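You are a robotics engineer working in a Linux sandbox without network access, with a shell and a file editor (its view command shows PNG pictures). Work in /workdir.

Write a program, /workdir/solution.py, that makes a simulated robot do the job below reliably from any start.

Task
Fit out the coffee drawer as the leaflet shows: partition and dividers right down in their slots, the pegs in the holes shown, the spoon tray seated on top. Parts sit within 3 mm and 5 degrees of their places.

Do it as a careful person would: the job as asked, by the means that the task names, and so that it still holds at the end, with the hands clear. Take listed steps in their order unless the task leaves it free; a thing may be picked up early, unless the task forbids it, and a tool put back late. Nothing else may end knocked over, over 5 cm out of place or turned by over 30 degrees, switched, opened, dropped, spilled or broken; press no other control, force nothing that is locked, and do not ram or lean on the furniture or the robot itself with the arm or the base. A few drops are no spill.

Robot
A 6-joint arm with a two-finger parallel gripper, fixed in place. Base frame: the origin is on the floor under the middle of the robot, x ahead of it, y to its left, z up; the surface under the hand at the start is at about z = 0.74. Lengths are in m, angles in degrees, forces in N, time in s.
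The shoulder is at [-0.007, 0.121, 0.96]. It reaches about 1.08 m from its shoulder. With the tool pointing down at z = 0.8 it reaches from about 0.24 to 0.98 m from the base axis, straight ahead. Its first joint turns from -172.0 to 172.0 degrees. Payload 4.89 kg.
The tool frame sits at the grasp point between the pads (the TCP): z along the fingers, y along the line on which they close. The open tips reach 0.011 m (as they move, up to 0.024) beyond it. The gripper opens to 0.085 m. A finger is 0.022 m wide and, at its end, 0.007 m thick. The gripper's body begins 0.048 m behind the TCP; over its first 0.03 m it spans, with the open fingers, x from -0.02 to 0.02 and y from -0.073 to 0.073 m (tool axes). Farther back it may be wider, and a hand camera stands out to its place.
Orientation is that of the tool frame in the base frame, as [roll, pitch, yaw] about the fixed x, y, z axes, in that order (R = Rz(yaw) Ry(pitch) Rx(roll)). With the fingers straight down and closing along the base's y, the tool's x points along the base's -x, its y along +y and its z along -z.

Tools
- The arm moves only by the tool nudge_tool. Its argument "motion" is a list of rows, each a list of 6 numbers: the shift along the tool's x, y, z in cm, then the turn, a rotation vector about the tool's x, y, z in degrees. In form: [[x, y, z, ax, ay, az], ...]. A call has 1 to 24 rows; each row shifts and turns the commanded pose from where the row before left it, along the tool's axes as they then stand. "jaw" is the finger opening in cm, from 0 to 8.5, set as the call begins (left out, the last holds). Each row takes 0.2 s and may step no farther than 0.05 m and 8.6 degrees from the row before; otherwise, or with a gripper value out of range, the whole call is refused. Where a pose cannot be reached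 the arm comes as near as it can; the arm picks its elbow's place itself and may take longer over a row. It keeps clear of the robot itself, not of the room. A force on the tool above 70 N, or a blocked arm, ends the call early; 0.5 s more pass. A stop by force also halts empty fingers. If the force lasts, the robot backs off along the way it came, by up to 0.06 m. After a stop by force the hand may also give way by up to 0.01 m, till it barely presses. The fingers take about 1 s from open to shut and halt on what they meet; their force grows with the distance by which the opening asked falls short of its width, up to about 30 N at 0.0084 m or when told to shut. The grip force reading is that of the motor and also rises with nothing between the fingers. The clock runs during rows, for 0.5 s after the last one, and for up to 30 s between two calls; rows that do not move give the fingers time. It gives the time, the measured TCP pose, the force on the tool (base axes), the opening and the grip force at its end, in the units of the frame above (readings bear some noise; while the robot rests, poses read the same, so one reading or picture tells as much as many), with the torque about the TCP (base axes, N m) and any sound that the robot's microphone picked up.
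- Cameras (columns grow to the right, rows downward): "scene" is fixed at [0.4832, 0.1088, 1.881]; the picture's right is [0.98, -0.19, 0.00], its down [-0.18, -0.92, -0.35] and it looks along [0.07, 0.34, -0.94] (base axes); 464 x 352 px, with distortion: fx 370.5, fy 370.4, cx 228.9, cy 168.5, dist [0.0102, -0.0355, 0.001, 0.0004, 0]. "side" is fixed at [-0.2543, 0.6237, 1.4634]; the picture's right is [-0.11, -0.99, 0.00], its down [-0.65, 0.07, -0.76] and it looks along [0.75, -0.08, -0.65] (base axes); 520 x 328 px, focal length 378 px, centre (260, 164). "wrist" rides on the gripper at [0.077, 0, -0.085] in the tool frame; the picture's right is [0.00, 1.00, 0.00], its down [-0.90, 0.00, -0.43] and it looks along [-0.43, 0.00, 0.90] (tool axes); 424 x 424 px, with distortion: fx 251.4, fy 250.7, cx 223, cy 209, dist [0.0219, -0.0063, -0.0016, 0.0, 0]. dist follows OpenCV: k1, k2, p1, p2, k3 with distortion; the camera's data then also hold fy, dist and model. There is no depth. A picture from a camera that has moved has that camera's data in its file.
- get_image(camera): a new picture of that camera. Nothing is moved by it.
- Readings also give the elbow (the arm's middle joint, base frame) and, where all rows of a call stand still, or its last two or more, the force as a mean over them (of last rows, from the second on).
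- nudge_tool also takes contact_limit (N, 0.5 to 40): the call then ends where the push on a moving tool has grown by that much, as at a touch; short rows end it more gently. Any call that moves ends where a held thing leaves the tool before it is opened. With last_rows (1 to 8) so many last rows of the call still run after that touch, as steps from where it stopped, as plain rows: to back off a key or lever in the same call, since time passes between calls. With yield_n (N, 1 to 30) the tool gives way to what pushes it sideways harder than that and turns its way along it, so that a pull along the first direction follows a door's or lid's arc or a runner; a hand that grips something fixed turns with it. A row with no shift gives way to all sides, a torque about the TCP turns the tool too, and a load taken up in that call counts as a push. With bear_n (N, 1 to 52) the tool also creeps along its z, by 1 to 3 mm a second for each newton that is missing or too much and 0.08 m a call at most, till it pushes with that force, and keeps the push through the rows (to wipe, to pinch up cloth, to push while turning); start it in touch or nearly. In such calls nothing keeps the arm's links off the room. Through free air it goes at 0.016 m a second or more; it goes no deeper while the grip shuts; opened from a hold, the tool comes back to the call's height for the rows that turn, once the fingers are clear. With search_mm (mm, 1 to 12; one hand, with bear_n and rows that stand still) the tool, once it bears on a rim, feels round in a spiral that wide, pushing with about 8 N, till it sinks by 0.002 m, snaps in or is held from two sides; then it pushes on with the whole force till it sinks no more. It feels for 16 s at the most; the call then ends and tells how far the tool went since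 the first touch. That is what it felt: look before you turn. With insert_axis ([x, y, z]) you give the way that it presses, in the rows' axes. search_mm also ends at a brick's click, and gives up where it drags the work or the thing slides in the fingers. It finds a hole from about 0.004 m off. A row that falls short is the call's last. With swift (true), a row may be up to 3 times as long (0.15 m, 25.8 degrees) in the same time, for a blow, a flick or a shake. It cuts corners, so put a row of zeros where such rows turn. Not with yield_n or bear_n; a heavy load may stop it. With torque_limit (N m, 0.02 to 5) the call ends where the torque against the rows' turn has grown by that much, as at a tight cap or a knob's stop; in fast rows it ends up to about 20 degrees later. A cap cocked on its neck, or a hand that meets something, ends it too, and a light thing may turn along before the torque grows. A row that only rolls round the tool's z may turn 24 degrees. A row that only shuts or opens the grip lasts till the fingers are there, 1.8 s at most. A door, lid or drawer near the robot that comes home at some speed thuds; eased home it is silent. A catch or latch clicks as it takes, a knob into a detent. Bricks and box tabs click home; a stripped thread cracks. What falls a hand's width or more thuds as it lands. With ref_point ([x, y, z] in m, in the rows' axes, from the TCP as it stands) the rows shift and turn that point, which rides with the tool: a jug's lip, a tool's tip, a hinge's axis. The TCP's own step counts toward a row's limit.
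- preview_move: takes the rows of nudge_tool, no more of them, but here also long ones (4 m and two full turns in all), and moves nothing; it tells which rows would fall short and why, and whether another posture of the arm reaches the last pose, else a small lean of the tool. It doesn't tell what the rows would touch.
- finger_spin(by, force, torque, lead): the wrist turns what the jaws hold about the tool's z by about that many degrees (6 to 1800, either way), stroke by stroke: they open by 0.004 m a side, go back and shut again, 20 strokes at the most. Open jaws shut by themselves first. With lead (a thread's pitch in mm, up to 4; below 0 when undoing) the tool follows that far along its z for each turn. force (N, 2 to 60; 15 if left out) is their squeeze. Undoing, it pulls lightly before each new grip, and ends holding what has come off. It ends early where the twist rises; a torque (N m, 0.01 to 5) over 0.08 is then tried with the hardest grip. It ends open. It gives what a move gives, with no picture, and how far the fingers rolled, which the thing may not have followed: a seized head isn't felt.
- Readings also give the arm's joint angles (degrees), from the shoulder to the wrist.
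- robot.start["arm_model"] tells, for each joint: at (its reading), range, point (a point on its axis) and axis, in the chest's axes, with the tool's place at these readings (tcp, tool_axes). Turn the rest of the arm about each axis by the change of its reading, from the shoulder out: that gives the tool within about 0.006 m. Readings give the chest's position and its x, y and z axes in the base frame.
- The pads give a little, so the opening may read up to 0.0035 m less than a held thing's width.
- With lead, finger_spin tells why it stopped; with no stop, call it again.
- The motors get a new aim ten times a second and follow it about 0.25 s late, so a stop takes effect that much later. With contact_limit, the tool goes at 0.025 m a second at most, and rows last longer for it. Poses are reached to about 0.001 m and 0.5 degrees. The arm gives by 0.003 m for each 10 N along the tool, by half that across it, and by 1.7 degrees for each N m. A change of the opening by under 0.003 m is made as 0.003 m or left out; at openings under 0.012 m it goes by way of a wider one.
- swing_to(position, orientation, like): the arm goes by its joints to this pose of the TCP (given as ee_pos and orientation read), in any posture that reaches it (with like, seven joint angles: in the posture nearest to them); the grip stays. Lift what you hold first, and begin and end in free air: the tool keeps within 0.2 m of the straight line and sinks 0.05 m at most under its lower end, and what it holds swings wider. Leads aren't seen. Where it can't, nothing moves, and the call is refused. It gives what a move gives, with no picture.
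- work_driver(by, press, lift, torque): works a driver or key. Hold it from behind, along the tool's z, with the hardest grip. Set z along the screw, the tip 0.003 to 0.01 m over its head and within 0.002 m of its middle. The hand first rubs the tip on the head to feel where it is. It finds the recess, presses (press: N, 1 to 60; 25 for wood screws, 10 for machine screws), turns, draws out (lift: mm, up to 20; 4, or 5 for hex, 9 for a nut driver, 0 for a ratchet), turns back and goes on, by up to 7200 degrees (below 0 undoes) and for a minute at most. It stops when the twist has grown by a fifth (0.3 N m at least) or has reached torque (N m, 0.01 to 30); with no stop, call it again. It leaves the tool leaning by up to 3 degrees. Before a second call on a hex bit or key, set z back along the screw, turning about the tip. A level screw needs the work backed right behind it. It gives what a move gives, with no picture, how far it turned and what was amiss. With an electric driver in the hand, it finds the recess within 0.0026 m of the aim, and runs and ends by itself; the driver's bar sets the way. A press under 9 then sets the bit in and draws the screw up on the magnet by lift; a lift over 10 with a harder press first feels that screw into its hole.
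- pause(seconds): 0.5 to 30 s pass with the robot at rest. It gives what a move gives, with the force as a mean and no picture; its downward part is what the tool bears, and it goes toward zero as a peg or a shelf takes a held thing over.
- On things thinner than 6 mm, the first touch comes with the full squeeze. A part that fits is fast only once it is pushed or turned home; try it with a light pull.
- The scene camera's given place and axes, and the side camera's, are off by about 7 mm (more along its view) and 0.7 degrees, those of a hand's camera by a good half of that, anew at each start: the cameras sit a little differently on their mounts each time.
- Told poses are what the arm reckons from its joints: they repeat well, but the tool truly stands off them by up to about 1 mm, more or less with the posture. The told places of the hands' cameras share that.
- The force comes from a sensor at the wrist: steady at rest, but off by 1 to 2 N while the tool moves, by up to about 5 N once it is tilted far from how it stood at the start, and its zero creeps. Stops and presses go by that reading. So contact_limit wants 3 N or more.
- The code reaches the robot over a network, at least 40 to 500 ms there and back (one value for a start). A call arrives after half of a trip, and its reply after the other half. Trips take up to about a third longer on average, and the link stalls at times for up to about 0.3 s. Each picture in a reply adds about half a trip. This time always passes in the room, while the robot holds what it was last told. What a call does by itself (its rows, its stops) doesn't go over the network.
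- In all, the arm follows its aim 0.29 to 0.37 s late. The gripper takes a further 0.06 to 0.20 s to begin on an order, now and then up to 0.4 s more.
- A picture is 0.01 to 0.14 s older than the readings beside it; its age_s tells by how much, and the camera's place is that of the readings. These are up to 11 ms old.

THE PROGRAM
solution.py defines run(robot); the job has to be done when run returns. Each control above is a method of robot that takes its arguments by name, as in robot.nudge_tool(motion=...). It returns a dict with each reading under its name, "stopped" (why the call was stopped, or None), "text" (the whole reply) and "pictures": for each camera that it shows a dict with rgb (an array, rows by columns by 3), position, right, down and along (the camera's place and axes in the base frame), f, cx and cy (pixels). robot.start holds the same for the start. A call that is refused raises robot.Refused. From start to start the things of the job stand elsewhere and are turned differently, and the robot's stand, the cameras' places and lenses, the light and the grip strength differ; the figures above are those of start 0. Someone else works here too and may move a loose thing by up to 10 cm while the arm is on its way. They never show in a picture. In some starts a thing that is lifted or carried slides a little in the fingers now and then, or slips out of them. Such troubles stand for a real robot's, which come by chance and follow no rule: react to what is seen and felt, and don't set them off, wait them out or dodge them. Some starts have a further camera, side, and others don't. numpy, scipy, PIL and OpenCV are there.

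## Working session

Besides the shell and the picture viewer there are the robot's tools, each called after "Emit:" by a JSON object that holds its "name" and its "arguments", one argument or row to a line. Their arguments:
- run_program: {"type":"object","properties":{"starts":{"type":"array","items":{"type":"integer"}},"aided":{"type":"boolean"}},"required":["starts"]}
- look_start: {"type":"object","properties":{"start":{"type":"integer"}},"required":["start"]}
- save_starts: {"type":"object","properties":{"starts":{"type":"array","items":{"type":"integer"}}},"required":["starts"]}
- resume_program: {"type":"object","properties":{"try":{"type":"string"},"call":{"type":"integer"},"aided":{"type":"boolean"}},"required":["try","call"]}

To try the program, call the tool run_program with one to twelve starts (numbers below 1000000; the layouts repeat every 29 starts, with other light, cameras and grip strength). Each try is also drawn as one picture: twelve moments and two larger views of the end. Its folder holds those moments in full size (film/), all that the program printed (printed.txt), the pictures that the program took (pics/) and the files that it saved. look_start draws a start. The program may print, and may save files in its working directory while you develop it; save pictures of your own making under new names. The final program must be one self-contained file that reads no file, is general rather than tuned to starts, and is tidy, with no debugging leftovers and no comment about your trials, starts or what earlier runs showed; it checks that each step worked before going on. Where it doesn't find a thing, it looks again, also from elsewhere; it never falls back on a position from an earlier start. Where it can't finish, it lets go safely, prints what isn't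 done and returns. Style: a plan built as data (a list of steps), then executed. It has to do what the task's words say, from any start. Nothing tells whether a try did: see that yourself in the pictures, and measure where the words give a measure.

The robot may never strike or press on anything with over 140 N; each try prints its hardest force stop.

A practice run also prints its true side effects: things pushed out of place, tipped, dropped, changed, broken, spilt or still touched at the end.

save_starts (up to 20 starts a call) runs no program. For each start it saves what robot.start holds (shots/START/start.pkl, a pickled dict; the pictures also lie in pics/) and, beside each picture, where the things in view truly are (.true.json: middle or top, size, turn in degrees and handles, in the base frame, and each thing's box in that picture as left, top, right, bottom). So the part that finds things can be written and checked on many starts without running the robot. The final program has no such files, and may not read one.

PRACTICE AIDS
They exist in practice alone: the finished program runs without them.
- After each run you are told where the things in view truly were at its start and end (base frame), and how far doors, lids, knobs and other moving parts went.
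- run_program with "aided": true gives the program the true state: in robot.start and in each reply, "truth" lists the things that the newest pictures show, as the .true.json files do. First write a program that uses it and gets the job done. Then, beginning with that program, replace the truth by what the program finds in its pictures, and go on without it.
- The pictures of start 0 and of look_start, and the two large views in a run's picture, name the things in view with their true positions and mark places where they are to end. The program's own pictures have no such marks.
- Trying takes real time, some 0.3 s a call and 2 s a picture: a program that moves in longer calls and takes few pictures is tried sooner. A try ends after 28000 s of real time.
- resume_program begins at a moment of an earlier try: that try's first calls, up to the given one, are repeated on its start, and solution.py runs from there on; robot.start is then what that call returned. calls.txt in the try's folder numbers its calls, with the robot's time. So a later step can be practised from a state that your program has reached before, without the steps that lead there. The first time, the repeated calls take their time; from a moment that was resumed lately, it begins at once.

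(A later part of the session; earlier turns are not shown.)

```bash
cd /workdir && cat src/30_view.py src/45_stray.py
```

```text
# ------------------------------------------------------------------------------------ pictures

def soft(value, threshold, width):
    return np.clip((value - threshold) / width, -1, 1)


def table_tint(rgb):
    """The colour cast of a picture, read off its grey parts."""
    pixels = np.log(cv2.blur(rgb, (5, 5))[::4, ::4].reshape(-1, 3) + 4.0)
    tints, tint = pixels - pixels[:, 1:2], np.zeros(3)
    for width in (0.2, 0.1):
        grey = (abs(tints - tint).max(1) < width) & (pixels[:, 1] > 4.0) & (pixels[:, 1] < 5.3)
        if grey.sum() > 100:
            tint = np.median(tints[grey], 0)
    return np.exp(tint)


class View:
    """One picture with its camera.  'told' is the camera's pose as given, 'pose' as corrected."""

    def __init__(self, picture, tint=None, correction=np.eye(4)):
        rgb = np.asarray(picture["rgb"], np.float32)
        self.tint = table_tint(rgb) if tint is None else tint
        self.rgb = (rgb / self.tint).astype(np.float32)
        self.focal = np.array([picture["f"], picture.get("fy", picture["f"])], float)
        self.centre = np.array([picture["cx"], picture["cy"]], float) - 0.5
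        self.dist = np.array(picture.get("dist", np.zeros(5)), float)
        self.told = shift(*picture["position"])
        axes = np.array([picture["right"], picture["down"], picture["along"]], float).T
        self.told[:3, :3] = Rotation.from_matrix(axes).as_matrix()
        self.pose = self.told @ correction
        self.free = np.ones(rgb.shape[:2], np.float32)
        self.tool = None

    @property
    def eye(self):
        return self.pose[:3, 3]

    def project(self, points, pose=None):
        local = moved(inv(self.pose if pose is None else pose), points)
        depth = np.maximum(local[..., 2], 1e-3)
        x, y = np.clip(local[..., 0] / depth, -30, 30), np.clip(local[..., 1] / depth, -30, 30)
        k1, k2, p1, p2, k3 = self.dist
        r2 = np.minimum(x * x + y * y, 1.6)
        gain = 1 + r2 * (k1 + r2 * (k2 + r2 * k3))
        bent = np.stack([x * gain + 2 * p1 * x * y + p2 * (r2 + 2 * x * x),
                         y * gain + 2 * p2 * x * y + p1 * (r2 + 2 * y * y)], -1)
        return bent * self.focal + self.centre

    @property
    def pixels(self):
        return np.indices(self.free.shape, float)[::-1].transpose(1, 2, 0)

    def rays(self, pixels):
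        ideal = cv2.undistortPoints(((pixels - self.centre) / self.focal).reshape(-1, 1, 2), np.eye(3), self.dist)
        return (np.insert(ideal, 2, 1, -1) @ self.pose[:3, :3].T).reshape(*pixels.shape[:-1], 3)

    def on_plane(self, pixels, z):
        rays = self.rays(pixels)
        return self.eye + rays * ((z - self.eye[2]) / np.minimum(rays[:, 2:], -1e-3))

    def cover(self, points, grow=0):
        """Mask of the pixels that the convex body with these corners covers."""
        mask = np.zeros(self.free.shape, np.uint8)
        hull = cv2.convexHull(np.round(self.project(points) * 16).astype(np.int32))
        cv2.fillConvexPoly(mask, hull, 1, shift=4)
        return cv2.dilate(mask, np.ones((2 * grow + 1, 2 * grow + 1), np.uint8)) > 0

    def read(self, image, pixels, order=1):
        return map_coordinates(image, [pixels[..., 1], pixels[..., 0]], order=order, cval=0.0)

    def sees(self, points, boxes=()):
        seen = self.read(self.free, self.project(points)) > 0.99
        for box in boxes:
            seen &= box.entry(self.eye, points) > 0.99
        return seen

    @cached_property
    def levels(self):
        """Channels that are linear in the light, for placing edges."""
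        r, g, b = np.moveaxis(self.rgb, 2, 0)
        return {"red": r - 1.55 * g + 0.55 * b, "light": (r + g) / 2, "dark": -(r + g) / 2, "blue": b,
                "pale": (r + g) / 2 - 0.3 * b, "brown": r - 0.7 * b}

    @cached_property
    def marks(self):
        """Maps that read 1 where a thing of some colour shows and -1 where it does not."""
        r, g, b = np.moveaxis(np.log(cv2.GaussianBlur(self.rgb, (0, 0), 0.7) + 4), 2, 0)
        red = soft((r - g) - 0.55 * (g - b), 0.22, 0.08)
        warm = soft(0.6 * (r - g) + (g - b), 0.19, 0.08)
        light = (r + g) / 2
        grey_level = np.median(light[(warm < 0) & (self.free > 0)]) if (warm < 0).any() else light.mean()
        return {"red": red, "warm": warm, "wood": np.minimum(warm, -red),
                "white": np.minimum(soft(b, grey_level + 0.15, 0.1), soft(r - b, 0.3, -0.05)),
                "ridge": soft(light - cv2.GaussianBlur(light, (0, 0), 5), 0.0, 0.3)}


Patch = namedtuple("Patch", "mark points weight")
Outline = namedtuple("Outline", "level corners")


def score_map(views, patches, frame, xs, ys, yaws, cell, boxes=(), marks=None):
    """How well a pattern fits at each yaw, y and x of a level frame, from -1 to 1."""
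    pad = int(max(norm(patch.points[:, :2], axis=1).max() for patch in patches) / cell) + 2
    width, height = int((xs[1] - xs[0]) / cell) + 1, int((ys[1] - ys[0]) / cell) + 1
    x, y = np.meshgrid(xs[0] + np.arange(-pad, width + pad) * cell,
                       ys[0] + np.arange(-pad, height + pad) * cell)
    scores, maps = np.zeros((len(yaws), height, width), np.float32), {}
    for patch in patches:
        for z in np.unique(patch.points[:, 2]):
            if (patch.mark, z) not in maps:
                ground = moved(frame, np.stack([x, y, np.full_like(x, z)], -1))
                seen = np.array([view.sees(ground, boxes) for view in views])
                values = np.array([view.read((marks[view] if marks else view.marks)[patch.mark],
                                             view.project(ground)) for view in views])
                maps[patch.mark, z] = ((values * seen).sum(0) / np.maximum(seen.sum(0), 1)).astype(np.float32)
            layer = maps[patch.mark, z] * np.float32(patch.weight / len(patch.points))
            for score, yaw in zip(scores, yaws):
                spots = moved(turn(z=yaw), patch.points[patch.points[:, 2] == z])[:, :2]
                for i, j in np.round(spots / cell).astype(int) + pad:
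                    score += layer[j:j + height, i:i + width]
    return scores / sum(abs(patch.weight) for patch in patches)


def search(views, patches, frame, xs, ys, yaws, cell=0.003, **options):
    """The level pose within the given ranges of a frame at which a pattern fits best, and its score."""
    scores = score_map(views, patches, frame, xs, ys, yaws, cell, **options)
    k, j, i = np.unravel_index(scores.argmax(), scores.shape)
    return frame @ level_pose(xs[0] + i * cell, ys[0] + j * cell, 0, yaws[k]), float(scores[k, j, i])


Edges = namedtuple("Edges", "points pixels normals tried")


def find_edges(view, pose, outlines, reach, boxes=(), avoid=None):
    """Follows the outlines of convex bodies and finds where, across them, their level falls."""
    found, tried = [], 0
    across = np.arange(-reach - 1, reach + 1.01, 0.5)
    for outline in outlines:
        pixels = view.project(moved(pose, outline.corners))
        hull = cv2.convexHull(pixels.astype(np.float32), returnPoints=False).ravel()
        lengths = norm(pixels[np.roll(hull, -1)] - pixels[hull], axis=1)
        ends = np.cumsum(lengths)
        along = np.arange(0.7, ends[-1], max(1.5, ends[-1] / 2500))
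        side = np.searchsorted(ends, along)
        share = (1 - (ends[side] - along) / lengths[side])[:, None]
        first, second = outline.corners[hull[side]], outline.corners[np.roll(hull, -1)[side]]
        points = first + share * (second - first)
        start = view.project(moved(pose, points))
        tangents = view.project(moved(pose, points + 0.01 * (second - first))) - start
        normals = tangents[:, ::-1] * (1, -1) / (norm(tangents, axis=1, keepdims=True) + 1e-12)
        lines = start[:, None] + across[None, :, None] * normals[:, None]
        usable = view.sees(moved(pose, points), boxes) & (view.read(view.free, lines).min(1) > 0.99)
        if avoid is not None:
            usable &= view.read(avoid.astype(np.float32), start + 1.5 * normals) < 0.1
        points, start, normals, lines = points[usable], start[usable], normals[usable], lines[usable]
        tried += len(points)
        if not len(points):
            continue
        sideways = normals[:, None, ::-1] * (1, -1)
        profile = sum(view.read(view.levels[outline.level], lines + k * sideways) for k in (-0.7, 0, 0.7)) / 3
        fall = profile[:, :-2] - profile[:, 2:]
        offsets = across[1:-1]
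        peak = 1 + (fall * np.exp(-0.5 * (offsets / (reach + 0.5)) ** 2))[:, 1:-1].argmax(1)
        before, top, after = (fall[np.arange(len(peak)), peak + k] for k in (-1, 0, 1))
        lift = np.clip(0.5 * (after - before) / np.maximum(2 * top - before - after, 1e-3), -1, 1)
        clear = (top > 4) & (top > 0.9 * np.maximum(before, after))
        edge = start + (offsets[peak] + 0.5 * lift)[:, None] * normals
        found.append((points[clear], edge[clear], normals[clear]))
    if not found:
        return Edges(np.zeros((0, 3)), np.zeros((0, 2)), np.zeros((0, 2)), 0)
    return Edges(*map(np.concatenate, zip(*found)), tried)


def edge_errors(view, pose, edges, camera=None):
    return ((view.project(moved(pose, edges.points), camera) - edges.pixels) * edges.normals).sum(1)


class Fit(namedtuple("Fit", "pose count tried")):
    """A fitted pose, with how many of the points tried along the outline were found in their place."""

    @property
    def support(self):
        return self.count / max(self.tried, 1)

    @property
    def merit(self):
        return 2 * self.count - self.tried


def fit_pose(views, pose, outlines, freedom, reaches=(6, 3, 2, 2), boxes=(), avoid=None, carried=False):
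    """Lays outlines onto the pictures' edges.

    freedom tells how far the pose may be off along and about its own axes.  With carried, the pose
    is one in the tool's frame.
    """
    freedom = np.array(freedom, float)
    loose = freedom > 0
    frames = [view.tool if carried else np.eye(4) for view in views]

    def posed(values):
        change = np.zeros(6)
        change[loose] = values * freedom[loose]
        return nudged(pose, change)

    def errors(values):
        trial = posed(values)
        return np.concatenate([edge_errors(view, frame @ trial, found)
                               for view, frame, found in zip(views, frames, edges)])

    values = np.zeros(loose.sum())
    for reach in reaches:
        edges = [find_edges(view, frame @ posed(values), outlines, reach, boxes, avoid and avoid[view])
                 for view, frame in zip(views, frames)]
        tried = sum(found.tried for found in edges)
        if sum(len(found.points) for found in edges) < 10:
            return Fit(pose, 0, tried)
        scale = reach / 4

        def cost(trial):
            error = errors(trial)
            return np.r_[np.sign(error) * scale * np.sqrt(np.log1p((error / scale) ** 2)), trial]

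        values = least_squares(cost, values, diff_step=1e-4, max_nfev=15, x_scale=1.0).x
    return Fit(posed(values), int((abs(errors(values)) < 1.0).sum()), tried)


# ------------------------------------------------------------------- finding what has fallen

DIRECTIONS = 12


def edge_maps(image):
    """For each direction of an edge, how clearly one shows at each pixel, from 0 to 1."""
    dx, dy = (cv2.Sobel(image, -1, *order, scale=1 / 8) for order in ((1, 0), (0, 1)))
    maps = []
    for angle in np.arange(DIRECTIONS) * np.pi / DIRECTIONS:
        cos, sin = float(np.cos(angle)), float(np.sin(angle))
        stroke = cv2.line(np.zeros((7, 7), np.float32), *np.rint(3 + 3 * np.outer((1, -1), (cos, sin))).astype(int), 1)
        across, along = (norm(cv2.filter2D(slope, -1, stroke / stroke.sum()), axis=2)
                         for slope in (cos * dy - sin * dx, cos * dx + sin * dy))
        strength = np.maximum(across - 1.5 * along - 0.008, 0)
        maps.append(strength / (cv2.dilate(strength, np.ones((3, 3), np.uint8)) + 0.03))
    return np.array(maps)


def log_image(rgb):
    return np.log(np.maximum(cv2.GaussianBlur(rgb, (0, 0), 0.7), 0) + 15)


class Clues:
    """What one view tells of where a fallen part may lie: its area, its edges and what stands in front."""

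    def __init__(self, view, boxes, area, edges=None):
        self.view, self.area = view, area
        ahead = view.eye + view.rays(view.pixels[::2, ::2])
        depth = np.min([box.entry(view.eye, ahead) for box in boxes], axis=0, initial=2.0)
        self.depth = cv2.resize(depth, view.free.shape[::-1], interpolation=cv2.INTER_NEAREST) * view.free
        self.depth[[0, -1]] = self.depth[:, [0, -1]] = 0
        if edges is not None:
            self.edges = {blur: np.array([cv2.GaussianBlur(layer, (0, 0), blur) * np.sqrt(1 + blur) for layer in edges])
                          for blur in (0.5, 1.5, 3)}

    @classmethod
    def of_red(cls, view, boxes, known):
        return cls(view, boxes, red_marks(view, known)["red"])

    @classmethod
    def of_change(cls, view, boxes, earlier, gone):
        """From what differs since an earlier view of the same place, which still showed the part that has gone."""
        spots = earlier.project(view.eye + view.rays(view.pixels) * 0.42).astype(np.float32)
        before = cv2.remap(earlier.rgb, spots, None, cv2.INTER_CUBIC, borderMode=cv2.BORDER_REPLICATE)
        change = log_image(view.rgb) - log_image(before)
        change -= np.median(change, (0, 1))
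        area = np.minimum(soft(norm(cv2.GaussianBlur(change, (0, 0), 1), axis=2), 0.12, 0.08), view.marks["warm"] + 1)
        vacated = view.cover(moved(gone.pose, gone.outline), 3)
        area[vacated] = np.minimum(view.marks["warm"], 0.3)[vacated]
        return cls(view, boxes, area, np.minimum(edge_maps(log_image(view.rgb)), 1.5 * edge_maps(change)))

    def locate(self, points):
        """Rows and columns of points, and whether they are in sight."""
        pixels = np.clip(np.rint(self.view.project(points)), 0, np.subtract(self.area.shape[::-1], 1)).astype(int)
        rows, columns = pixels[..., 1], pixels[..., 0]
        return rows, columns, (points - self.view.eye) @ self.view.pose[:3, 2] < self.depth[rows, columns] + 0.002

    def area_votes(self, points):
        rows, columns, seen = self.locate(points)
        return self.area[rows, columns] * seen, seen

    def edge_votes(self, kind, lines, poses, blur):
        """How clearly these lines on a box show at each of its poses."""
        points = all_moved(poses, lines.reshape(-1, 3)).reshape(len(poses), *lines.shape)
        rows, columns, seen = self.locate(points)
        run = np.diff(self.view.project(points[:, :, (0, -1)]), axis=2)
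        direction = np.rint(np.arctan2(run[..., 1], run[..., 0]) / np.pi * DIRECTIONS).astype(int) % DIRECTIONS
        eyes = np.einsum("ni,nij->nj", self.view.eye - poses[:, :3, 3], poses[:, :3, :3])
        faces = np.trunc(lines.mean(1) / kind.half * 1.001)
        seen &= (eyes[:, None] * faces > kind.half).any(2)[..., None]
        return (self.edges[blur][direction, rows, columns] - 0.25) * seen, seen


def all_moved(poses, points):
    return points @ poses[:, :3, :3].transpose(0, 2, 1) + poses[:, None, :3, 3]


def mean_vote(votes):
    """The mean of what the views say of each pose; where few of them see it, it counts for less."""
    total, count = (sum(vote[k].reshape(len(vote[k]), -1).sum(1) for vote in votes) for k in (0, 1))
    return total / (count + 0.5 * votes[0][1][0].size)


def body_points(kind):
    if kind is PEG:
        return np.vstack([ring(0.009, z, 4) for z in np.linspace(-0.027, 0.027, 5)])
    xs, ys, zs = (np.linspace(-half, half, count) for half, count in zip(kind.half - 0.002, (8, 2, 3)))
    return lattice(xs, ys if kind is TRAY else 0, zs[::2] if kind is TRAY else zs)


def rim_lines(kind):
    """Points along a plate's edges: two lines to each long one, one to each short one."""
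    (x, y, z), shares = kind.half, np.linspace(0.08, 0.92, 4)
    return np.array([lattice(side * x * shares, face * y, edge * z) for side, face, edge in product((-1, 1), repeat=3)]
                    + [lattice(end * x, face * y, z * (2 * shares - 1)) for end, face in product((-1, 1), repeat=2)])


def notch_lines(kind):
    _, y, z = kind.half
    return np.array([lattice(notch + side, face * y, kind.notched_side * z * np.linspace(0.2, 0.9, 4))
                     for notch, side, face in product(kind.notches, (-0.0032, 0.0032), (-1, 1))])


def climb(merit, poses, spreads, rng, tries=30):
    """Improves each pose by random changes of shrinking size; gives the poses, best first, and their merits."""
    for spread in spreads:
        changes = rng.normal(size=(len(poses), tries, 6)) * (rng.random((len(poses), tries, 6)) < 0.5) * spread
        changes[:, 0] = 0
        steps = np.tile(np.eye(4), (len(poses) * tries, 1, 1))
        steps[:, :3, :3] = Rotation.from_rotvec(changes.reshape(-1, 6)[:, 3:]).as_matrix()
        steps[:, :3, 3] = changes.reshape(-1, 6)[:, :3]
        trials = poses.repeat(tries, 0) @ steps
        merits = merit(trials).reshape(len(poses), tries)
        poses = trials[np.arange(len(poses)) * tries + merits.argmax(1)]
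    order = np.argsort(-merits.max(1))
    return poses[order], merits.max(1)[order]


class Hunt:
    """A search in all six freedoms for a part that may lie anyhow."""

    def __init__(self, kind, clues, boxes):
        self.kind, self.clues, self.boxes = kind, clues, boxes
        self.rng = np.random.default_rng(0)
        self.body = body_points(kind)
        radii = np.sqrt(np.sum(kind.half ** 2) - kind.half ** 2)
        self.spread = np.r_[np.ones(3), 1 / radii]

    def sunk(self, points):
        """How deep points lie in the table or in known things."""
        depth, flat = TABLE_Z - points[..., 2], points.reshape(-1, 3)
        low, high = flat.min(0), flat.max(0)
        for box in self.boxes:
            if (box.corners.max(0) > low).all() and (box.corners.min(0) < high).all():
                depth = np.maximum(depth, (box.half - abs(moved(inv(box.pose), points))).min(-1))
        return np.maximum(depth, 0)

    def merit(self, poses, blur):
        points = all_moved(poses, self.body)
        merit = mean_vote([clue.area_votes(points) for clue in self.clues]) - 100 * self.sunk(points).mean(1)
        if self.kind in RACK_ORDER:
            merit += 2 * self.edge_merit(rim_lines(self.kind), poses, blur)
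        return merit

    def edge_merit(self, lines, poses, blur):
        return mean_vote([clue.edge_votes(self.kind, lines, poses, blur) for clue in self.clues])

    def seeds(self, frame, xs, ys, count=8000):
        """Random poses, mostly nearly level, about the points that the views vote for."""
        spots = moved(frame, lattice(np.arange(*xs, 0.006), np.arange(*ys, 0.006), np.arange(TABLE_Z + 0.003, 0.89, 0.006)))
        votes = mean_vote([clue.area_votes(spots[:, None]) for clue in self.clues])
        likely = np.argsort(-votes)[:6000]
        likely = likely[self.sunk(spots[likely]) == 0]
        weights = np.exp(8 * votes[likely])
        angles = self.rng.uniform(-180, 180, (count, 3))
        angles[:, 1] *= self.rng.choice((0.05, 0.15, 0.5), count)
        poses = np.tile(np.eye(4), (count, 1, 1))
        poses[:, :3, :3] = Rotation.from_euler("xyz", angles, degrees=True).as_matrix()
        poses[:, :3, 3] = spots[self.rng.choice(likely, count, p=weights / weights.sum())]
        return poses @ LYING if self.kind is PEG else poses

    def run(self, poses, stages):
        """Narrows these poses down to the best: that pose and its merit."""
        for count, blur, sizes in stages:
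            merit = partial(self.merit, blur=blur)
            poses = poses[np.argsort(-merit(poses))[:count]]
            poses, merits = climb(merit, poses, np.outer(np.geomspace(*sizes, 10), self.spread), self.rng)
        return poses[0], merits[0]


WIDE_HUNT = ((80, 3, (0.012, 0.004)), (40, 1.5, (0.006, 0.002)), (12, 0.5, (0.003, 0.0006)))
```

```bash
cd /workdir && cat src/40_find.py src/50_cell.py
```

```text
# ------------------------------------------------------------------------------ finding things

HOLE_OUTLINES = [Outline("dark", ring(HOLE_RADIUS, 0, 12) + hole) for hole in HOLES]


def dark_spots(view):
    """Where small round dark spots on wood show, taken to lie at the height of the hole board."""
    middle = view.on_plane(view.centre[None], BOARD_Z)[0]
    radius = HOLE_RADIUS * view.focal[0] / norm(middle - view.eye)
    light = cv2.GaussianBlur(np.log(view.levels["light"] + 4), (0, 0), radius / 2)
    reach = int(round(2.7 * radius))
    circle = cv2.circle(np.zeros((2 * reach + 1,) * 2, np.uint8), (reach, reach), reach, 1)
    peaks = (light == cv2.erode(light, np.ones_like(circle))) & (cv2.erode(light, circle) - light > 0.1)
    peaks &= (cv2.blur(view.marks["wood"], circle.shape) > 0.2) & (view.free > 0)
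    pixels = np.argwhere(peaks)[:, ::-1].astype(float)
    return view.on_plane(pixels, BOARD_Z) if len(pixels) else np.zeros((0, 3))


def find_drawer(view, base, least):
    """The drawer's frame from at least so many of its holes, or None.  With few it may be a row off."""
    spots = dark_spots(view)[:, :2]
    steps = spots[None] - spots[:, None]
    best = (0, None)
    for i, j in np.argwhere(abs(norm(steps, axis=2) - HOLE_PITCH) < 0.005):
        pose = level_pose(*spots[i], 0, np.degrees(np.arctan2(steps[i, j, 1], steps[i, j, 0])))
        if (spots[i] - base[:2]) @ pose[:2, 1] < 0:
            continue
        for radius in (1.6, 3.0, 6.0):
            local = (spots - pose[:2, 3]) @ pose[:2, :2] / HOLE_PITCH
            cells = np.round(local)
            on_grid = (norm(local - cells, axis=1) < 0.22) & (norm(cells, axis=1) < radius)
            if on_grid.sum() < 4:
                break
            pose = level_match(cells[on_grid] * HOLE_PITCH, spots[on_grid])
        else:
            for corner in product(range(-3, 1), range(-5, 1)):
                inside = on_grid & ((cells >= corner) & (cells < np.add(corner, (4, 6)))).all(1)
                count = len(set(map(tuple, cells[inside])))
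                if count > best[0]:
                    model = (cells[inside] - corner - (1.5, 2.5)) * HOLE_PITCH
                    best = (count, level_match(model, spots[inside]))
    return best[1] if best[0] >= least else None


def level_match(model, seen):
    """The level pose that lays the plane points of model best onto those seen."""
    a, b = (points @ (1, 1j) for points in (model, seen))
    spin = np.angle(np.vdot(a - a.mean(), b - b.mean()))
    origin = b.mean() - a.mean() * np.exp(1j * spin)
    return level_pose(origin.real, origin.imag, 0, np.degrees(spin))


def hole_spots(view, drawer):
    """The dark spots that lie near holes, each as two crossed edges."""
    spots = dark_spots(view)
    gaps = norm(spots[:, None] - moved(drawer, HOLES), axis=2)
    near = gaps.min(1) < HOLE_PITCH / 3
    return Edges(HOLES[gaps.argmin(1)[near]].repeat(2, 0), view.project(spots[near]).repeat(2, 0),
                 np.tile(np.eye(2), (near.sum(), 1)), 0)


def calibrate(views, start):
    """How the hand camera truly sits, the drawer's frame and the misfit left, from several views of the holes."""
    freedom = np.array([0.004] * 3 + [0.4] * 3 + [0.02, 0.02, 0.002, 1e-6, 1e-6, 3])

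    def posed(values):
        return nudged(np.eye(4), (values * freedom)[:6]), nudged(start, (values * freedom)[6:])

    def errors(values):
        mount, drawer = posed(values)
        return np.concatenate([edge_errors(view, drawer, found, view.told @ mount)
                               for view, found in zip(views, edges)])

    values, edges = np.zeros(12), [hole_spots(view, start) for view in views]
    for reach in (3, 2, 2):
        values = least_squares(lambda trial: np.r_[errors(trial), trial], values, loss="soft_l1",
                               f_scale=0.4, diff_step=1e-4).x
        mount, drawer = posed(values)
        for view in views:
            view.pose = view.told @ mount
        edges = [find_edges(view, drawer, HOLE_OUTLINES, reach, placed(WALL_BOXES, drawer)) for view in views]
    return mount, drawer, np.median(abs(errors(values)))


def rack_place(slot):
    return shift(y=(slot - 2.5) * RACK_PITCH, z=RACK_Z + RACK_ORDER[slot].half[2])


def plate_patches(slot):
    """A plate's top edge as it stands in its slot of the rack."""
    kind, (_, y, z) = RACK_ORDER[slot], rack_place(slot)[:3, 3]
    length, top = kind.half[0], round(z + kind.half[2], 4)
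    line = np.linspace(-length + 0.003, length - 0.003, 14)
    return [Patch("red" if kind is PARTITION else "ridge", lattice(line, y, top), 1.0),
            Patch("warm", lattice((-length + 0.004, length - 0.004), y, top), 0.2),
            Patch("warm", lattice((-length - 0.006, length + 0.006), y, top), -0.2)]


def rack_patches(slots):
    """The rack as seen from above with plates in these slots."""
    along, across = np.linspace(-0.07, 0.07, 6), np.linspace(-0.095, 0.095, 8)
    around = np.vstack([lattice((-0.13, 0.13), across, 0.752), lattice(along, (-0.135, 0.135), 0.752)])
    return [Patch("warm", lattice(along, across, 0.752), 1.0), Patch("warm", around, -1.0),
            *(patch for slot in slots for patch in plate_patches(slot))]


def find_racked(views, rack, slot):
    """The plate that stands in this slot of the rack, or None."""
    spot, _ = search(views, plate_patches(slot), rack, (-0.04, 0.04), (-0.01, 0.01), np.arange(-4, 5), 0.002)
    plate = Part(RACK_ORDER[slot], spot @ rack_place(slot))
    fit = refine(views, plate, [], [], (0.003, 0.003, 0, 0, 0, 1.5), (3, 2, 2))
    note("racked", slot, pp(inv(rack @ rack_place(slot)) @ fit.pose), _, fit.support, fit.count)
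    return Part(plate.kind, fit.pose) if fit.support > 0.6 else None


def top_outlines(kind):
    """The pieces of a plate's top edge."""
    length, thickness, height = kind.half
    gaps = [notch + side for notch in kind.notches for side in (-0.0035, 0.0035) if kind.notched_side > 0]
    cuts = [-length, *gaps, length]
    return [Outline(kind.colour, lattice(piece, (-thickness, thickness), height))
            for piece in zip(cuts[::2], cuts[1::2])]


def find_leaflet(views, drawer):
    """The frame under the middle of the leaflet's lower edge, from its white rim, or None."""
    side, height = SHEET_SIZE[0] / 2, SHEET_SIZE[1]
    rows, columns = np.linspace(0.02, 0.22, 5), np.linspace(0.02 - side, side - 0.02, 9)

    def border(inset):
        points = np.vstack([lattice(columns, inset, 0), lattice((inset - side, side - inset), rows, 0)])
        return moved(SHEET, points).round(4)

    frame, score = search(views, [Patch("white", border(0.005), 1.0), Patch("white", border(-0.006), -1.0)],
                          drawer, (-0.22, 0.02), (0.08, 0.28), np.arange(-16, 21, 2), 0.004)
    outline = Outline("blue", moved(SHEET, lattice((-side, side), (0, height), 0)))
    fit = fit_pose(views, frame, [outline], (0.005, 0.005, 0, 0, 0, 2), (5, 3, 2))
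    note("leaflet", pp(inv(drawer) @ fit.pose), score, fit.support)
    return fit.pose if score > 0.4 and fit.support > 0.45 else None


def slab_patches(mark, half, z):
    """A flat thing of one colour with other colours round it."""
    length, width = half[:2]
    along, across = np.linspace(-length + 0.004, length - 0.004, 12), np.linspace(-width + 0.004, width - 0.004, 3)
    around = np.vstack([lattice(along, (-width - 0.008, width + 0.008), z),
                        *[lattice((-length - 0.008, length + 0.008), across, z)] * 2])
    return [Patch(mark, lattice(along, across, z), 1.0), Patch(mark, around, -0.4)]


def silhouette(kind):
    """The outlines by which a part is placed in a picture."""
    if kind in RACK_ORDER:
        return top_outlines(kind)
    return [Outline(kind.colour, PEG_OUTLINE if kind is PEG else kind.box.corners)]


def find_block(views, frame, area, boxes):
    """The block that pegs may stand in, or None."""
    marks = {view: {"wood": np.maximum(view.marks["wood"], np.minimum(view.marks["red"], 0))} for view in views}
    pose, score = search(views, slab_patches("wood", BLOCK.half, 0.76), frame, *area, np.arange(0, 180, 3),
                         boxes=boxes, marks=marks)
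    pose[2, 3] = TABLE_Z + BLOCK.half[2]
    return Part(BLOCK, refine(views, Part(BLOCK, pose), [], boxes, reaches=(4, 2, 2)).pose) if score > 0.55 else None


def red_cover(view, parts, grow):
    masks = [view.cover(moved(part.pose, part.outline), grow) for part in parts if part.kind.colour == "red"]
    return np.any(masks + [view.free < 0], axis=0)


def red_marks(view, known):
    """The view's red, with what the known parts cover set to neither red nor not."""
    red = view.marks["red"].copy()
    red[red_cover(view, known, 2) & (red > 0)] = 0
    return {"red": red}


def refine(views, part, others, boxes, freedom=(0.005, 0.005, 0, 0, 0, 5), reaches=(8, 4, 2, 2)):
    """Fits a part to the pictures; freedom is meant along and about level axes."""
    if part.kind is PEG and part.pose[2, 2] > 0.99:
        freedom = (*freedom[:5], 0)
    level = shift(*part.pose[:3, 3])
    outlines = [Outline(each.level, moved(inv(level) @ part.pose, each.corners)) for each in silhouette(part.kind)]
    avoid = {view: red_cover(view, others, 1) for view in views} if part.kind.colour == "red" else None
    fit = fit_pose(views, level, outlines, freedom, reaches, boxes, avoid)
    return fit._replace(pose=fit.pose @ inv(level) @ part.pose)


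def find_tray(views, frame, area, known, boxes):
    marks = {view: red_marks(view, known) for view in views}
    pose, score = search(views, slab_patches("red", TRAY.half, 0.76), frame, *area, np.arange(0, 180, 3),
                         boxes=boxes, marks=marks)
    pose[2, 3] = TABLE_Z + TRAY_FEET + TRAY.half[2]
    fit = refine(views, Part(TRAY, pose), known, boxes)
    return Part(TRAY, fit.pose) if score > 0.6 and fit.support > 0.5 else None


LYING = turn(y=90)


def peg_patches(pose):
    """A peg's body, and the air beyond its ends."""
    body = np.vstack([ring(0.008, z, 4) for z in np.linspace(-0.025, 0.025, 5)])
    return [Patch("red", moved(pose, body).round(4), 1.0)]


def peg_score(views, marks, pose, boxes):
    """The share of a peg's silhouette that shows as red which nothing else explains, less what is not red."""
    points = moved(pose, np.vstack([ring(radius, z, 6) for z in np.linspace(-0.027, 0.027, 7) for radius in (0.005, 0.0095)]))
    seen = np.array([view.sees(points, boxes) for view in views])
    values = np.array([view.read(marks[view]["red"], view.project(points)) for view in views])
    values = np.where(values < 0, 3 * values, values)
    return (values * seen).sum() / max(seen.sum(), 1.5 * len(points))


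def pin_side(views, pose, boxes):
    """Turns a lying peg's pose so that its pin is where the pictures show something pale."""
    def paleness(trial):
        points = moved(trial, ring(0.002, -PEG_BODY / 2 - 0.006, 4))
        values = [view.read(view.levels["pale"], view.project(points))[view.sees(points, boxes)] for view in views]
        return np.mean(np.concatenate(values + [[0]]))

    return max((pose, pose @ turn(x=180)), key=paleness)


def find_pegs(views, frame, area, known, boxes, count):
    """Up to count pegs, standing or lying, besides the known parts."""
    blocks = [part.kind.box.at(part.pose) for part in known if part.kind is BLOCK]
    stances = ((shift(z=TABLE_Z + PIN_LENGTH + PEG_BODY / 2), [0]),
               (shift(z=TABLE_Z + PEG_RADIUS) @ LYING, np.arange(0, 180, 10)))
    pegs = []
    while len(pegs) < count:
        marks = {view: red_marks(view, known + pegs) for view in views}
        trials = []
        for stance, yaws in stances:
            spot, _ = search(views, peg_patches(stance), frame, *area, yaws, boxes=boxes, marks=marks)
            pose = level_pose(*spot[:2, 3], 0, yaw_of(spot)) @ stance
            if len(yaws) == 1 and any(block.distance(pose[:3, 3] * (1, 1, 0) + TABLE_Z * UP) < 0.001 for block in blocks):
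                pose[2, 3] = TABLE_Z + BLOCK.size[2] + PEG_BODY / 2
            fit = refine(views, Part(PEG, pose), known + pegs, boxes)
            trials.append((peg_score(views, marks, fit.pose, boxes), fit))
        score, fit = max(trials, key=lambda trial: trial[0])
        if score < 0.35:
            break
        pegs.append(Part(PEG, fit.pose if fit.pose[2, 2] > 0.5 else pin_side(views, fit.pose, boxes)))
    return pegs


# ------------------------------------------------------------------------- moving and looking

CAMERA = np.array([0.077, 0.0, -0.085])
WORK_LAYER = Box.spanning((-2, 2), (-2, 2), (TABLE_Z, 0.812))


class Cell:
    """The arm, its hand camera and what is known to stand round it."""

    def __init__(self, robot):
        self.robot, self.arm, self.kinematics = robot, Arm(robot), Kinematics(robot.start)
        first = View(robot.start["pictures"]["wrist"])
        self.tool_from_camera = inv(first.told) @ self.arm.pose
        self.correction, self.tint = np.eye(4), None
        self.fixtures = {"unseen": [Box.spanning((-2, 2), (-2, 2), (TABLE_Z, 0.85))]}
        self.parts, self.held, self.shunned = [], None, []

    def boxes(self, *ignored):
        fixed = [box for name, boxes in self.fixtures.items() if name not in ignored for box in boxes]
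        return fixed + [box for part in self.parts if part not in ignored for box in part.boxes]

    def spheres(self, gap=None):
        """The hand with what it holds, or the bare hand at a given opening."""
        spheres = hand_spheres(round(self.arm.gap if gap is None else gap, 3))
        if self.held and gap is None:
            own = part_spheres(self.held.kind)
            spheres = np.vstack([spheres, np.c_[moved(self.held.pose, own[:, :3]), own[:, 3]]])
        return spheres

    def clearance(self, poses, gap=None, ignored=()):
        return self.kinematics.clearance(poses, self.spheres(gap), self.boxes(*ignored))

    def bearing(self, position):
        return self.kinematics.bearing(position)

    def hub(self, bearing):
        """A pose in free air between the robot and the work."""
        x, y = moved(turn(z=bearing), (0.48, 0, 0))[:2] + self.kinematics.base[:2]
        return hand_pose((x, y, 1.03), bearing)

    def route(self, goal, margin):
        """Waypoints of the shortest free way to goal, or None.  Long stretches are flown above the work."""
        nodes = [self.arm.aim, goal, self.hub((self.bearing(self.arm.aim[:3, 3]) + self.bearing(goal[:3, 3])) / 2)]
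        for end in nodes[:2]:
            inward = shift(*moved(turn(z=self.bearing(end[:3, 3])), (-0.04, 0, 0)))
            nodes += [shift(z=rise) @ end for rise in (0.04, 0.08, 0.13, 0.2)]
            nodes += [inward @ shift(z=rise) @ end for rise in (0.05, 0.11)]
            nodes += [shift(z=0.04) @ end @ shift(z=-0.08), self.hub(self.bearing(end[:3, 3]))]
        room, spheres, boxes = self.clearance(nodes), self.spheres(), self.boxes()
        lengths = np.array([[np.dot(apart(a, b), (1, 0.002)) + 0.05 for b in nodes] for a in nodes])
        lengths[:, room < -0.5] = np.inf

        def free(a, b):
            poses = between(nodes[a], nodes[b], 0.008, 2.5)
            needed = [max(room[end], -0.01) - 0.001 + 0.05 * norm(poses[:, :3, 3] - nodes[end][:3, 3], axis=1)
                      for end in (0, 1)]
            long = norm(nodes[a][:2, 3] - nodes[b][:2, 3]) > 0.09 or apart(nodes[a], nodes[b])[1] > 30
            gaps = self.kinematics.clearance(poses, spheres, boxes + [WORK_LAYER] * int(long))
            return (gaps >= np.minimum(np.minimum(*needed), margin)).all()

        queue, reached = [(0.0, [0])], set()
        while queue:
            length, path = heapq.heappop(queue)
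            if path[-1] in reached or (len(path) > 1 and not free(*path[-2:])):
                continue
            if path[-1] == 1:
                return [nodes[k] for k in path[1:]]
            reached.add(path[-1])
            for k in np.flatnonzero(np.isfinite(lengths[path[-1]])):
                heapq.heappush(queue, (length + lengths[path[-1], k], path + [int(k)]))
        return None

    def glide(self, *goals):
        if not self.arm.glide(*goals):
            raise Trouble(self.arm.reading["stopped"])

    def go(self, goal):
        waypoints = self.route(goal, 0.025) or self.route(goal, 0.003)
        if waypoints is None:
            raise Trouble("no free way")
        self.glide(*waypoints)
        self.arm.retrim()

    def feel(self, goal, limit, step=0.004):
        """Tells whether the tool got to goal without a touch."""
        arrived = self.arm.feel(goal, limit, step)
        if not arrived and "as was asked" not in self.arm.reading["stopped"]:
            raise Trouble(self.arm.reading["stopped"])
        return arrived

    def touch(self, goal, limit):
        """Goes towards goal until the tool has twice been stopped at the same place; tells whether it was."""
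        for _ in range(5):
            before = self.arm.pose
            if self.feel(goal, limit):
                return False
            if apart(before, self.arm.pose)[0] < 0.002:
                break
        return True

    def look(self):
        view = View(self.robot.get_image(camera="wrist")["pictures"]["wrist"], self.tint, self.correction)
        view.tool = view.told @ self.tool_from_camera
        for box in hand_boxes(self.arm.gap):
            view.free[view.cover(box.at(view.tool).corners, 2)] = 0
        return view

    @staticmethod
    def viewpoint(target, heading, tilt, distance):
        """The tool pose that shows target from this distance, in the open part of the picture."""
        pose = hand_pose((0, 0, 0), heading, tilt)
        return shift(*target - moved(pose, CAMERA + distance * np.array([-0.23, 0, 0.973]))) @ pose

    def look_from(self, poses):
        """Takes a picture from the first of these poses that can be reached; None if there is none."""
        poses = np.array(poses)
        for pose in poses[self.clearance(poses) > 0.015]:
            if self.route(pose, 0.003):
                self.go(pose)
                return self.look()
        return None

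    def look_at(self, target, heading, tilt, distance):
        """Looks at a point from as near the wished viewpoint as there is room for."""
        changes = lattice(np.arange(-90, 91, 15), (-10, 0, 10, 20, 30, 40), (0, 0.03, 0.06, 0.1))
        changes = changes[np.argsort(norm(changes / (30, 10, 0.04), axis=1), kind="stable")]
        return self.look_from([self.viewpoint(target, *change + (heading, tilt, distance)) for change in changes])
```

```bash
cd /workdir && cat src/55_grasp.py src/60_survey.py
```

```text
# ------------------------------------------------------------------------------ choosing grips

LIFT, LEAST_GAP = 0.03, 0.002

Grip = namedtuple("Grip", "tool width opening cost")
Transfer = namedtuple("Transfer", "part grip turn place score")


def grip_at(tip, tilt, width, play, cost):
    """A grip in a part's frame, with the middle of the finger tips at this point."""
    return Grip(hand_pose(tip, 0, tilt) @ shift(z=-tip_reach(width)), width, width + play, cost)


def peg_grips():
    """Grips across a peg, from its head or its side, and at a pinch from its pin's side or end to end."""
    width, top = 2 * PEG_RADIUS, PEG_BODY / 2
    for tilt, depth, play in product((0, 20, 25, *range(30, 141, 10)), (0.029, 0.020, 0.042), (0.022, 0.009)):
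        lean, upright = np.sin(np.radians(tilt)), abs(np.cos(np.radians(tilt)))
        cost = tilt / 10 + abs(depth - 0.029) * 100 + 2 * (play < 0.02)
        for sign in (1, -1)[:1 + (tilt > 0)]:
            yield grip_at((sign * 0.013 * lean, 0, top - depth), sign * tilt, width, play, cost)
            if tilt >= 40:
                yield grip_at((sign * (0.009 - 0.011 * upright), 0, top - depth), sign * tilt, width, play, cost + 0.5)
    for aside, past in product((0, -0.004, 0.004, -0.008, 0.008), (0.009, 0.006)):
        grip = grip_at((aside, 0, -past), 0, PEG_BODY + PIN_LENGTH, 0.012, 14 + 100 * (abs(aside) - past))
        yield grip._replace(tool=shift(z=-PIN_LENGTH / 2) @ turn(x=90) @ grip.tool)


@cache
def grips_for(kind):
    """The ways to hold a part, least awkward first."""
    (length, _, top), width = kind.half, kind.size[1]
    if kind is PEG:
        grips = peg_grips()
    elif kind in (TRAY, BLOCK):
        grips = [grip_at((along, 0, top - 0.016 + 0.011 * abs(np.sin(np.radians(tilt)))), tilt, width, 0.016,
                         abs(tilt) / 10 + abs(along + 0.016) * 50)
                 for tilt, along in product((0, 15, -15, 25, -25, 35, -35), (-0.016, -0.045, -0.075, 0.04, 0.075))]
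    else:
        grips = [grip_at((0.088 - length, 0, top - depth), 0, width, 0.014, -100 * depth) for depth in (0.026, 0.020)]
    return sorted(grips, key=lambda grip: grip.cost)


def approach(tool):
    """Where the hand waits before it closes in on a part."""
    return shift(z=0.012) @ tool @ shift(z=-0.035)


def plan_transfer(cell, part, places):
    """The best way to take a part and set it down at one of these poses, or None."""
    turns, best = part.kind.turns, None

    def merits(tools, grip):
        gaps = np.full(len(tools), 0.01)
        for gap, poses in ((grip.opening, tools), (grip.width, tools), (grip.opening, approach(tools)),
                           (grip.width, shift(z=LIFT) @ tools)):
            good = gaps > LEAST_GAP
            if good.any():
                gaps[good] = np.minimum(gaps[good], cell.clearance(poses[good], gap, [part]))
        askew = [abs(tool[2, 1]) * 6 + abs(wrapped(yaw_of(tool) + 180 - cell.bearing(tool[:3, 3]))) / 300
                 for tool in tools]
        gaps[[any(np.dot(apart(tool, other), (1, 0.001)) < 0.03 for other in cell.shunned) for tool in tools]] = 0
        return np.where(gaps > LEAST_GAP, 400 * gaps - askew, -np.inf)

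    for grip in grips_for(part.kind):
        if best and grip.cost > best.grip.cost + min(8 - best.score - best.grip.cost, 3):
            break
        picks = merits(part.pose @ turns @ grip.tool, grip)
        puts = merits(places @ grip.tool, grip) if np.isfinite(picks.max()) else picks
        score = picks.max() + puts.max() - grip.cost
        if np.isfinite(score) and (best is None or score > best.score):
            best = Transfer(part, grip, turns[picks.argmax()], places[puts.argmax()], score)
    return best


# ------------------------------------------------------------------------ keeping track of things

# Viewpoints in the drawer's frame: x, y, heading, tilt, distance.
HOLE_VIEWS = ((0, 0, 180, 0, 0.21), (0, 0, 135, 25, 0.22), (0, 0, 90, 0, 0.30), (0, 0, 90, 22, 0.23),
              (0, 0, 45, 25, 0.22), (0, 0, 0, 0, 0.21), (0, 0, 0, -15, 0.28))
RACK_VIEWS = ((-0.47, -0.03, 90, 0, 0.40), (-0.47, 0.0, 150, 10, 0.38))
LOOSE_VIEWS = ((0.25, -0.12, 90, 0, 0.37), (0.27, -0.08, 20, 15, 0.36), (0.27, 0.10, 20, 15, 0.36),
               (0.29, 0.10, 90, 5, 0.37), (0.22, 0.18, 100, 25, 0.35))
WAY_VIEWS = ((-0.25, -0.06, 165, 15, 0.40), (-0.20, -0.06, 90, -8, 0.42), (-0.30, -0.08, 90, 25, 0.42))
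RACK_AREA, LOOSE_AREA = ((-0.62, -0.36), (-0.25, 0.22)), ((0.11, 0.50), (-0.34, 0.36))


class Bench:
    """Finds the drawer, the things round it and the parts, and finds parts again that have moved."""

    def __init__(self, cell):
        self.cell, self.drawer, self.rack, self.fitted = cell, None, None, {}

    def loose(self, *kinds):
        return [part for part in self.cell.parts if part.kind in kinds and part not in self.fitted.values()]

    def others(self, part):
        return [other for other in self.cell.parts if other is not part]

    def screens(self, *ignored):
        """What may stand between the camera and a part."""
        parts = [part for part in self.cell.parts if part.kind.colour != "red" and part not in ignored]
        return placed(WALL_BOXES, self.drawer) + self.cell.fixtures["leaflet"] + [box for part in parts for box in part.boxes]

    def sweep(self, spots, z=TABLE_Z):
        views = [self.cell.look_at(moved(self.drawer, (x, y, z)), yaw_of(self.drawer) + heading, tilt, distance)
                 for x, y, heading, tilt, distance in spots]
        return [view for view in views if view]

    def survey(self):
        """Until the leaflet is found, all the room behind the drawer counts as taken."""
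        cell = self.cell
        self.drawer = self.sight_drawer()
        cell.fixtures["leaflet"] = [Box.spanning((-0.40, 0.17), (0.13, 0.5), (TABLE_Z, 1.1)).at(self.drawer)]
        self.measure_drawer()
        self.locate_leaflet()
        self.locate_rack(self.sweep(RACK_VIEWS))
        self.locate_loose(self.sweep(LOOSE_VIEWS), self.drawer, LOOSE_AREA)
        del cell.fixtures["unseen"]

    def sight_drawer(self):
        """A first idea of the drawer's frame, from the fixed camera or else from the hand's."""
        cell, base = self.cell, self.cell.kinematics.base
        scene = View(cell.robot.start["pictures"]["scene"])
        drawer = find_drawer(scene, base, 20)
        aim = cell.bearing(scene.on_plane(scene.centre[None], TABLE_Z)[0])
        for offset in (-40, 40):
            if drawer is None:
                cell.go(cell.hub(aim + offset))
                drawer = find_drawer(View(cell.robot.get_image(camera="scene")["pictures"]["scene"]), base, 16)
        for offset in (0, 15, -15, 30, -30, 45):
            if drawer is None:
                cell.go(shift(z=0.08) @ cell.hub(aim + offset) @ shift(x=-0.12) @ turn(y=-10))
                drawer = find_drawer(cell.look(), base, 16)
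        if drawer is None:
            raise GiveUp("the drawer is not to be seen")
        return drawer

    def measure_drawer(self):
        """Finds the drawer's frame exactly, and with it how the hand camera sits."""
        for _ in range(3):
            views = self.sweep(HOLE_VIEWS, BOARD_Z)
            frames = [find_drawer(view, self.cell.kinematics.base, 22) for view in views]
            frames = [frame for frame in frames if frame is not None]
            if not frames:
                continue
            self.drawer = min(frames, key=lambda frame: sum(apart(frame, other)[0] for other in frames))
            mount, drawer, misfit = calibrate(views, self.drawer)
            note("cal", len(frames), pp(mount), pp(drawer), misfit)
            if len(frames) > 1 and len(views) > 4 and misfit < 0.6:
                self.cell.correction = mount
                return self.set_drawer(level_pose(*drawer[:2, 3], 0, yaw_of(drawer)))
        raise GiveUp("the drawer's holes are not to be seen")

    def locate_leaflet(self):
        for heading in (90, 70, 110):
            leaflet = find_leaflet(self.sweep([(-0.1, 0.25, heading, 48, 0.45)], 0.95), self.drawer)
            if leaflet is not None:
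                self.cell.fixtures["leaflet"] = placed(LEAFLET_BOXES, leaflet)
                return

    def locate_rack(self, views):
        """Finds the rack and the plates that are left in it."""
        cell = self.cell
        cell.tint = views[0].tint
        slots = [slot for slot in range(len(RACK_ORDER)) if PLAN[slot].label not in self.fitted]
        yaws = np.arange(0, 360, 2) if self.rack is None else yaw_of(inv(self.drawer) @ self.rack) + np.arange(-60, 61, 2)
        rack, score = search(views, rack_patches(slots), self.drawer, *RACK_AREA, yaws)
        note("rack", pp(inv(self.drawer) @ rack), score)
        if score < 0.4:
            raise Trouble("the rack is not to be seen")
        self.rack, cell.fixtures["rack"] = rack, [RACK_BOX.at(rack)]
        for plate in self.loose(*RACK_ORDER):
            cell.parts.remove(plate)
        cell.parts += filter(None, (find_racked(views, rack, slot) for slot in slots))

    def track_drawer(self, views):
        """Follows the drawer if it has moved."""
        boxes = self.screens() + [box for part in self.fitted.values() for box in part.boxes]
        fit = fit_pose(views, self.drawer, HOLE_OUTLINES, (0.003, 0.003, 0, 0, 0, 1), (4, 2, 2), boxes)
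        note("track", pp(inv(self.drawer) @ fit.pose), fit.support, fit.count)
        if fit.support < 0.6 or np.dot(apart(self.drawer, fit.pose), (1, 0.002)) > 0.0018:
            self.relocate_drawer()

    def relocate_drawer(self):
        base, held = self.cell.kinematics.base, self.cell.held
        views = self.sweep(HOLE_VIEWS[::2], BOARD_Z)
        for view in views if held else ():
            view.free[view.cover(moved(view.tool @ held.pose, held.outline), 4)] = 0
        starts = [self.drawer] + [find_drawer(view, base, 16) for view in views]
        fit = max((fit_pose(views, start, HOLE_OUTLINES, (0.003, 0.003, 0, 0, 0, 1), (6, 3, 2, 2),
                            placed(WALL_BOXES, start)) for start in starts if start is not None),
                  key=lambda fit: fit.merit)
        note("RELOCATE", pp(inv(self.drawer) @ fit.pose), fit.support, fit.count)
        if fit.support > 0.5 and fit.count > 150:
            self.set_drawer(fit.pose)

    def set_drawer(self, drawer):
        for part in self.fitted.values():
            part.pose = drawer @ inv(self.drawer) @ part.pose
        self.drawer, self.cell.fixtures["drawer"] = drawer, placed(DRAWER_BOXES, drawer)

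    def photograph_way(self):
        """Pictures of where a plate will be carried, from which to tell where it has fallen if it does."""
        x, y, _ = moved(inv(self.drawer), self.rack[:3, 3])
        self.cell.arm.set_gap(OPEN)
        self.earlier = self.sweep([*WAY_VIEWS, (x + 0.04, 0.7 * y, 90, -8, 0.42), (x + 0.02, 0.7 * y, 20, 15, 0.40)])

    def still_there(self, view, part):
        """Where a view shows a part that was known before; None if it has gone."""
        fit = refine([view], part, self.others(part), self.screens(part))
        note("seen", part.kind.name, pp(inv(part.pose) @ fit.pose), fit.support, fit.count)
        return fit.pose if fit.support > 0.55 and fit.count >= 40 else None

    def missing(self, kind):
        return sum(step.kind is kind for step in PLAN) - sum(part.kind is kind for part in self.cell.parts)

    def locate_loose(self, views, frame, area):
        """Checks the loose parts that these views show, and adds those that are missing."""
        parts = self.cell.parts
        for part in self.loose(BLOCK, TRAY, PEG):
            fit = refine(views, part, self.others(part), self.screens(part))
            if fit.count > 60 and fit.support > 0.5:
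                part.pose = fit.pose
            elif sum(view.sees(part.pose[None, :3, 3], self.screens(part))[0] for view in views) > 1:
                parts.remove(part)
        if not self.loose(BLOCK):
            parts += filter(None, [find_block(views, frame, area, self.screens())])
        if self.missing(TRAY):
            parts += filter(None, [find_tray(views, frame, area, parts, self.screens())])
        parts += find_pegs(views, frame, area, parts, self.screens(), self.missing(PEG))
        for part in self.loose(BLOCK, TRAY, PEG):
            note("loose", part.kind.name, pp(inv(self.drawer) @ part.pose))

    def look_round(self, point):
        bearing = self.cell.bearing(point)
        views = [self.cell.look_at(np.r_[point[:2], BOARD_Z], bearing + heading, tilt, 0.33)
                 for heading, tilt in ((-70, 12), (0, 0), (70, 12))]
        return [view for view in views if view]

    def find_again(self, kind, near):
        """Looks for the missing parts of a kind: near a point first, then all over the table."""
        spots = [near] + [moved(self.drawer, (x, y, 0)) for x, y in
                          ((0.3, -0.15), (0.3, 0.15), (0, 0), (0, -0.27), (-0.25, 0), (-0.3, -0.27), (-0.5, 0))]
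        if kind in RACK_ORDER:
            self.locate_rack(self.look_round(self.rack[:3, 3]))
            if self.missing(kind):
                self.look_round(near)
                raise GiveUp(f"a {kind.name} is not to be found")
        for spot in spots:
            if not self.missing(kind):
                return
            views = self.look_round(spot)
            frame, area = shift(*spot[:2]), ((-0.17, 0.17), (-0.17, 0.17))
            self.locate_loose(views, frame, area)
        if self.missing(kind):
            raise GiveUp(f"a {kind.name} is not to be found")
```

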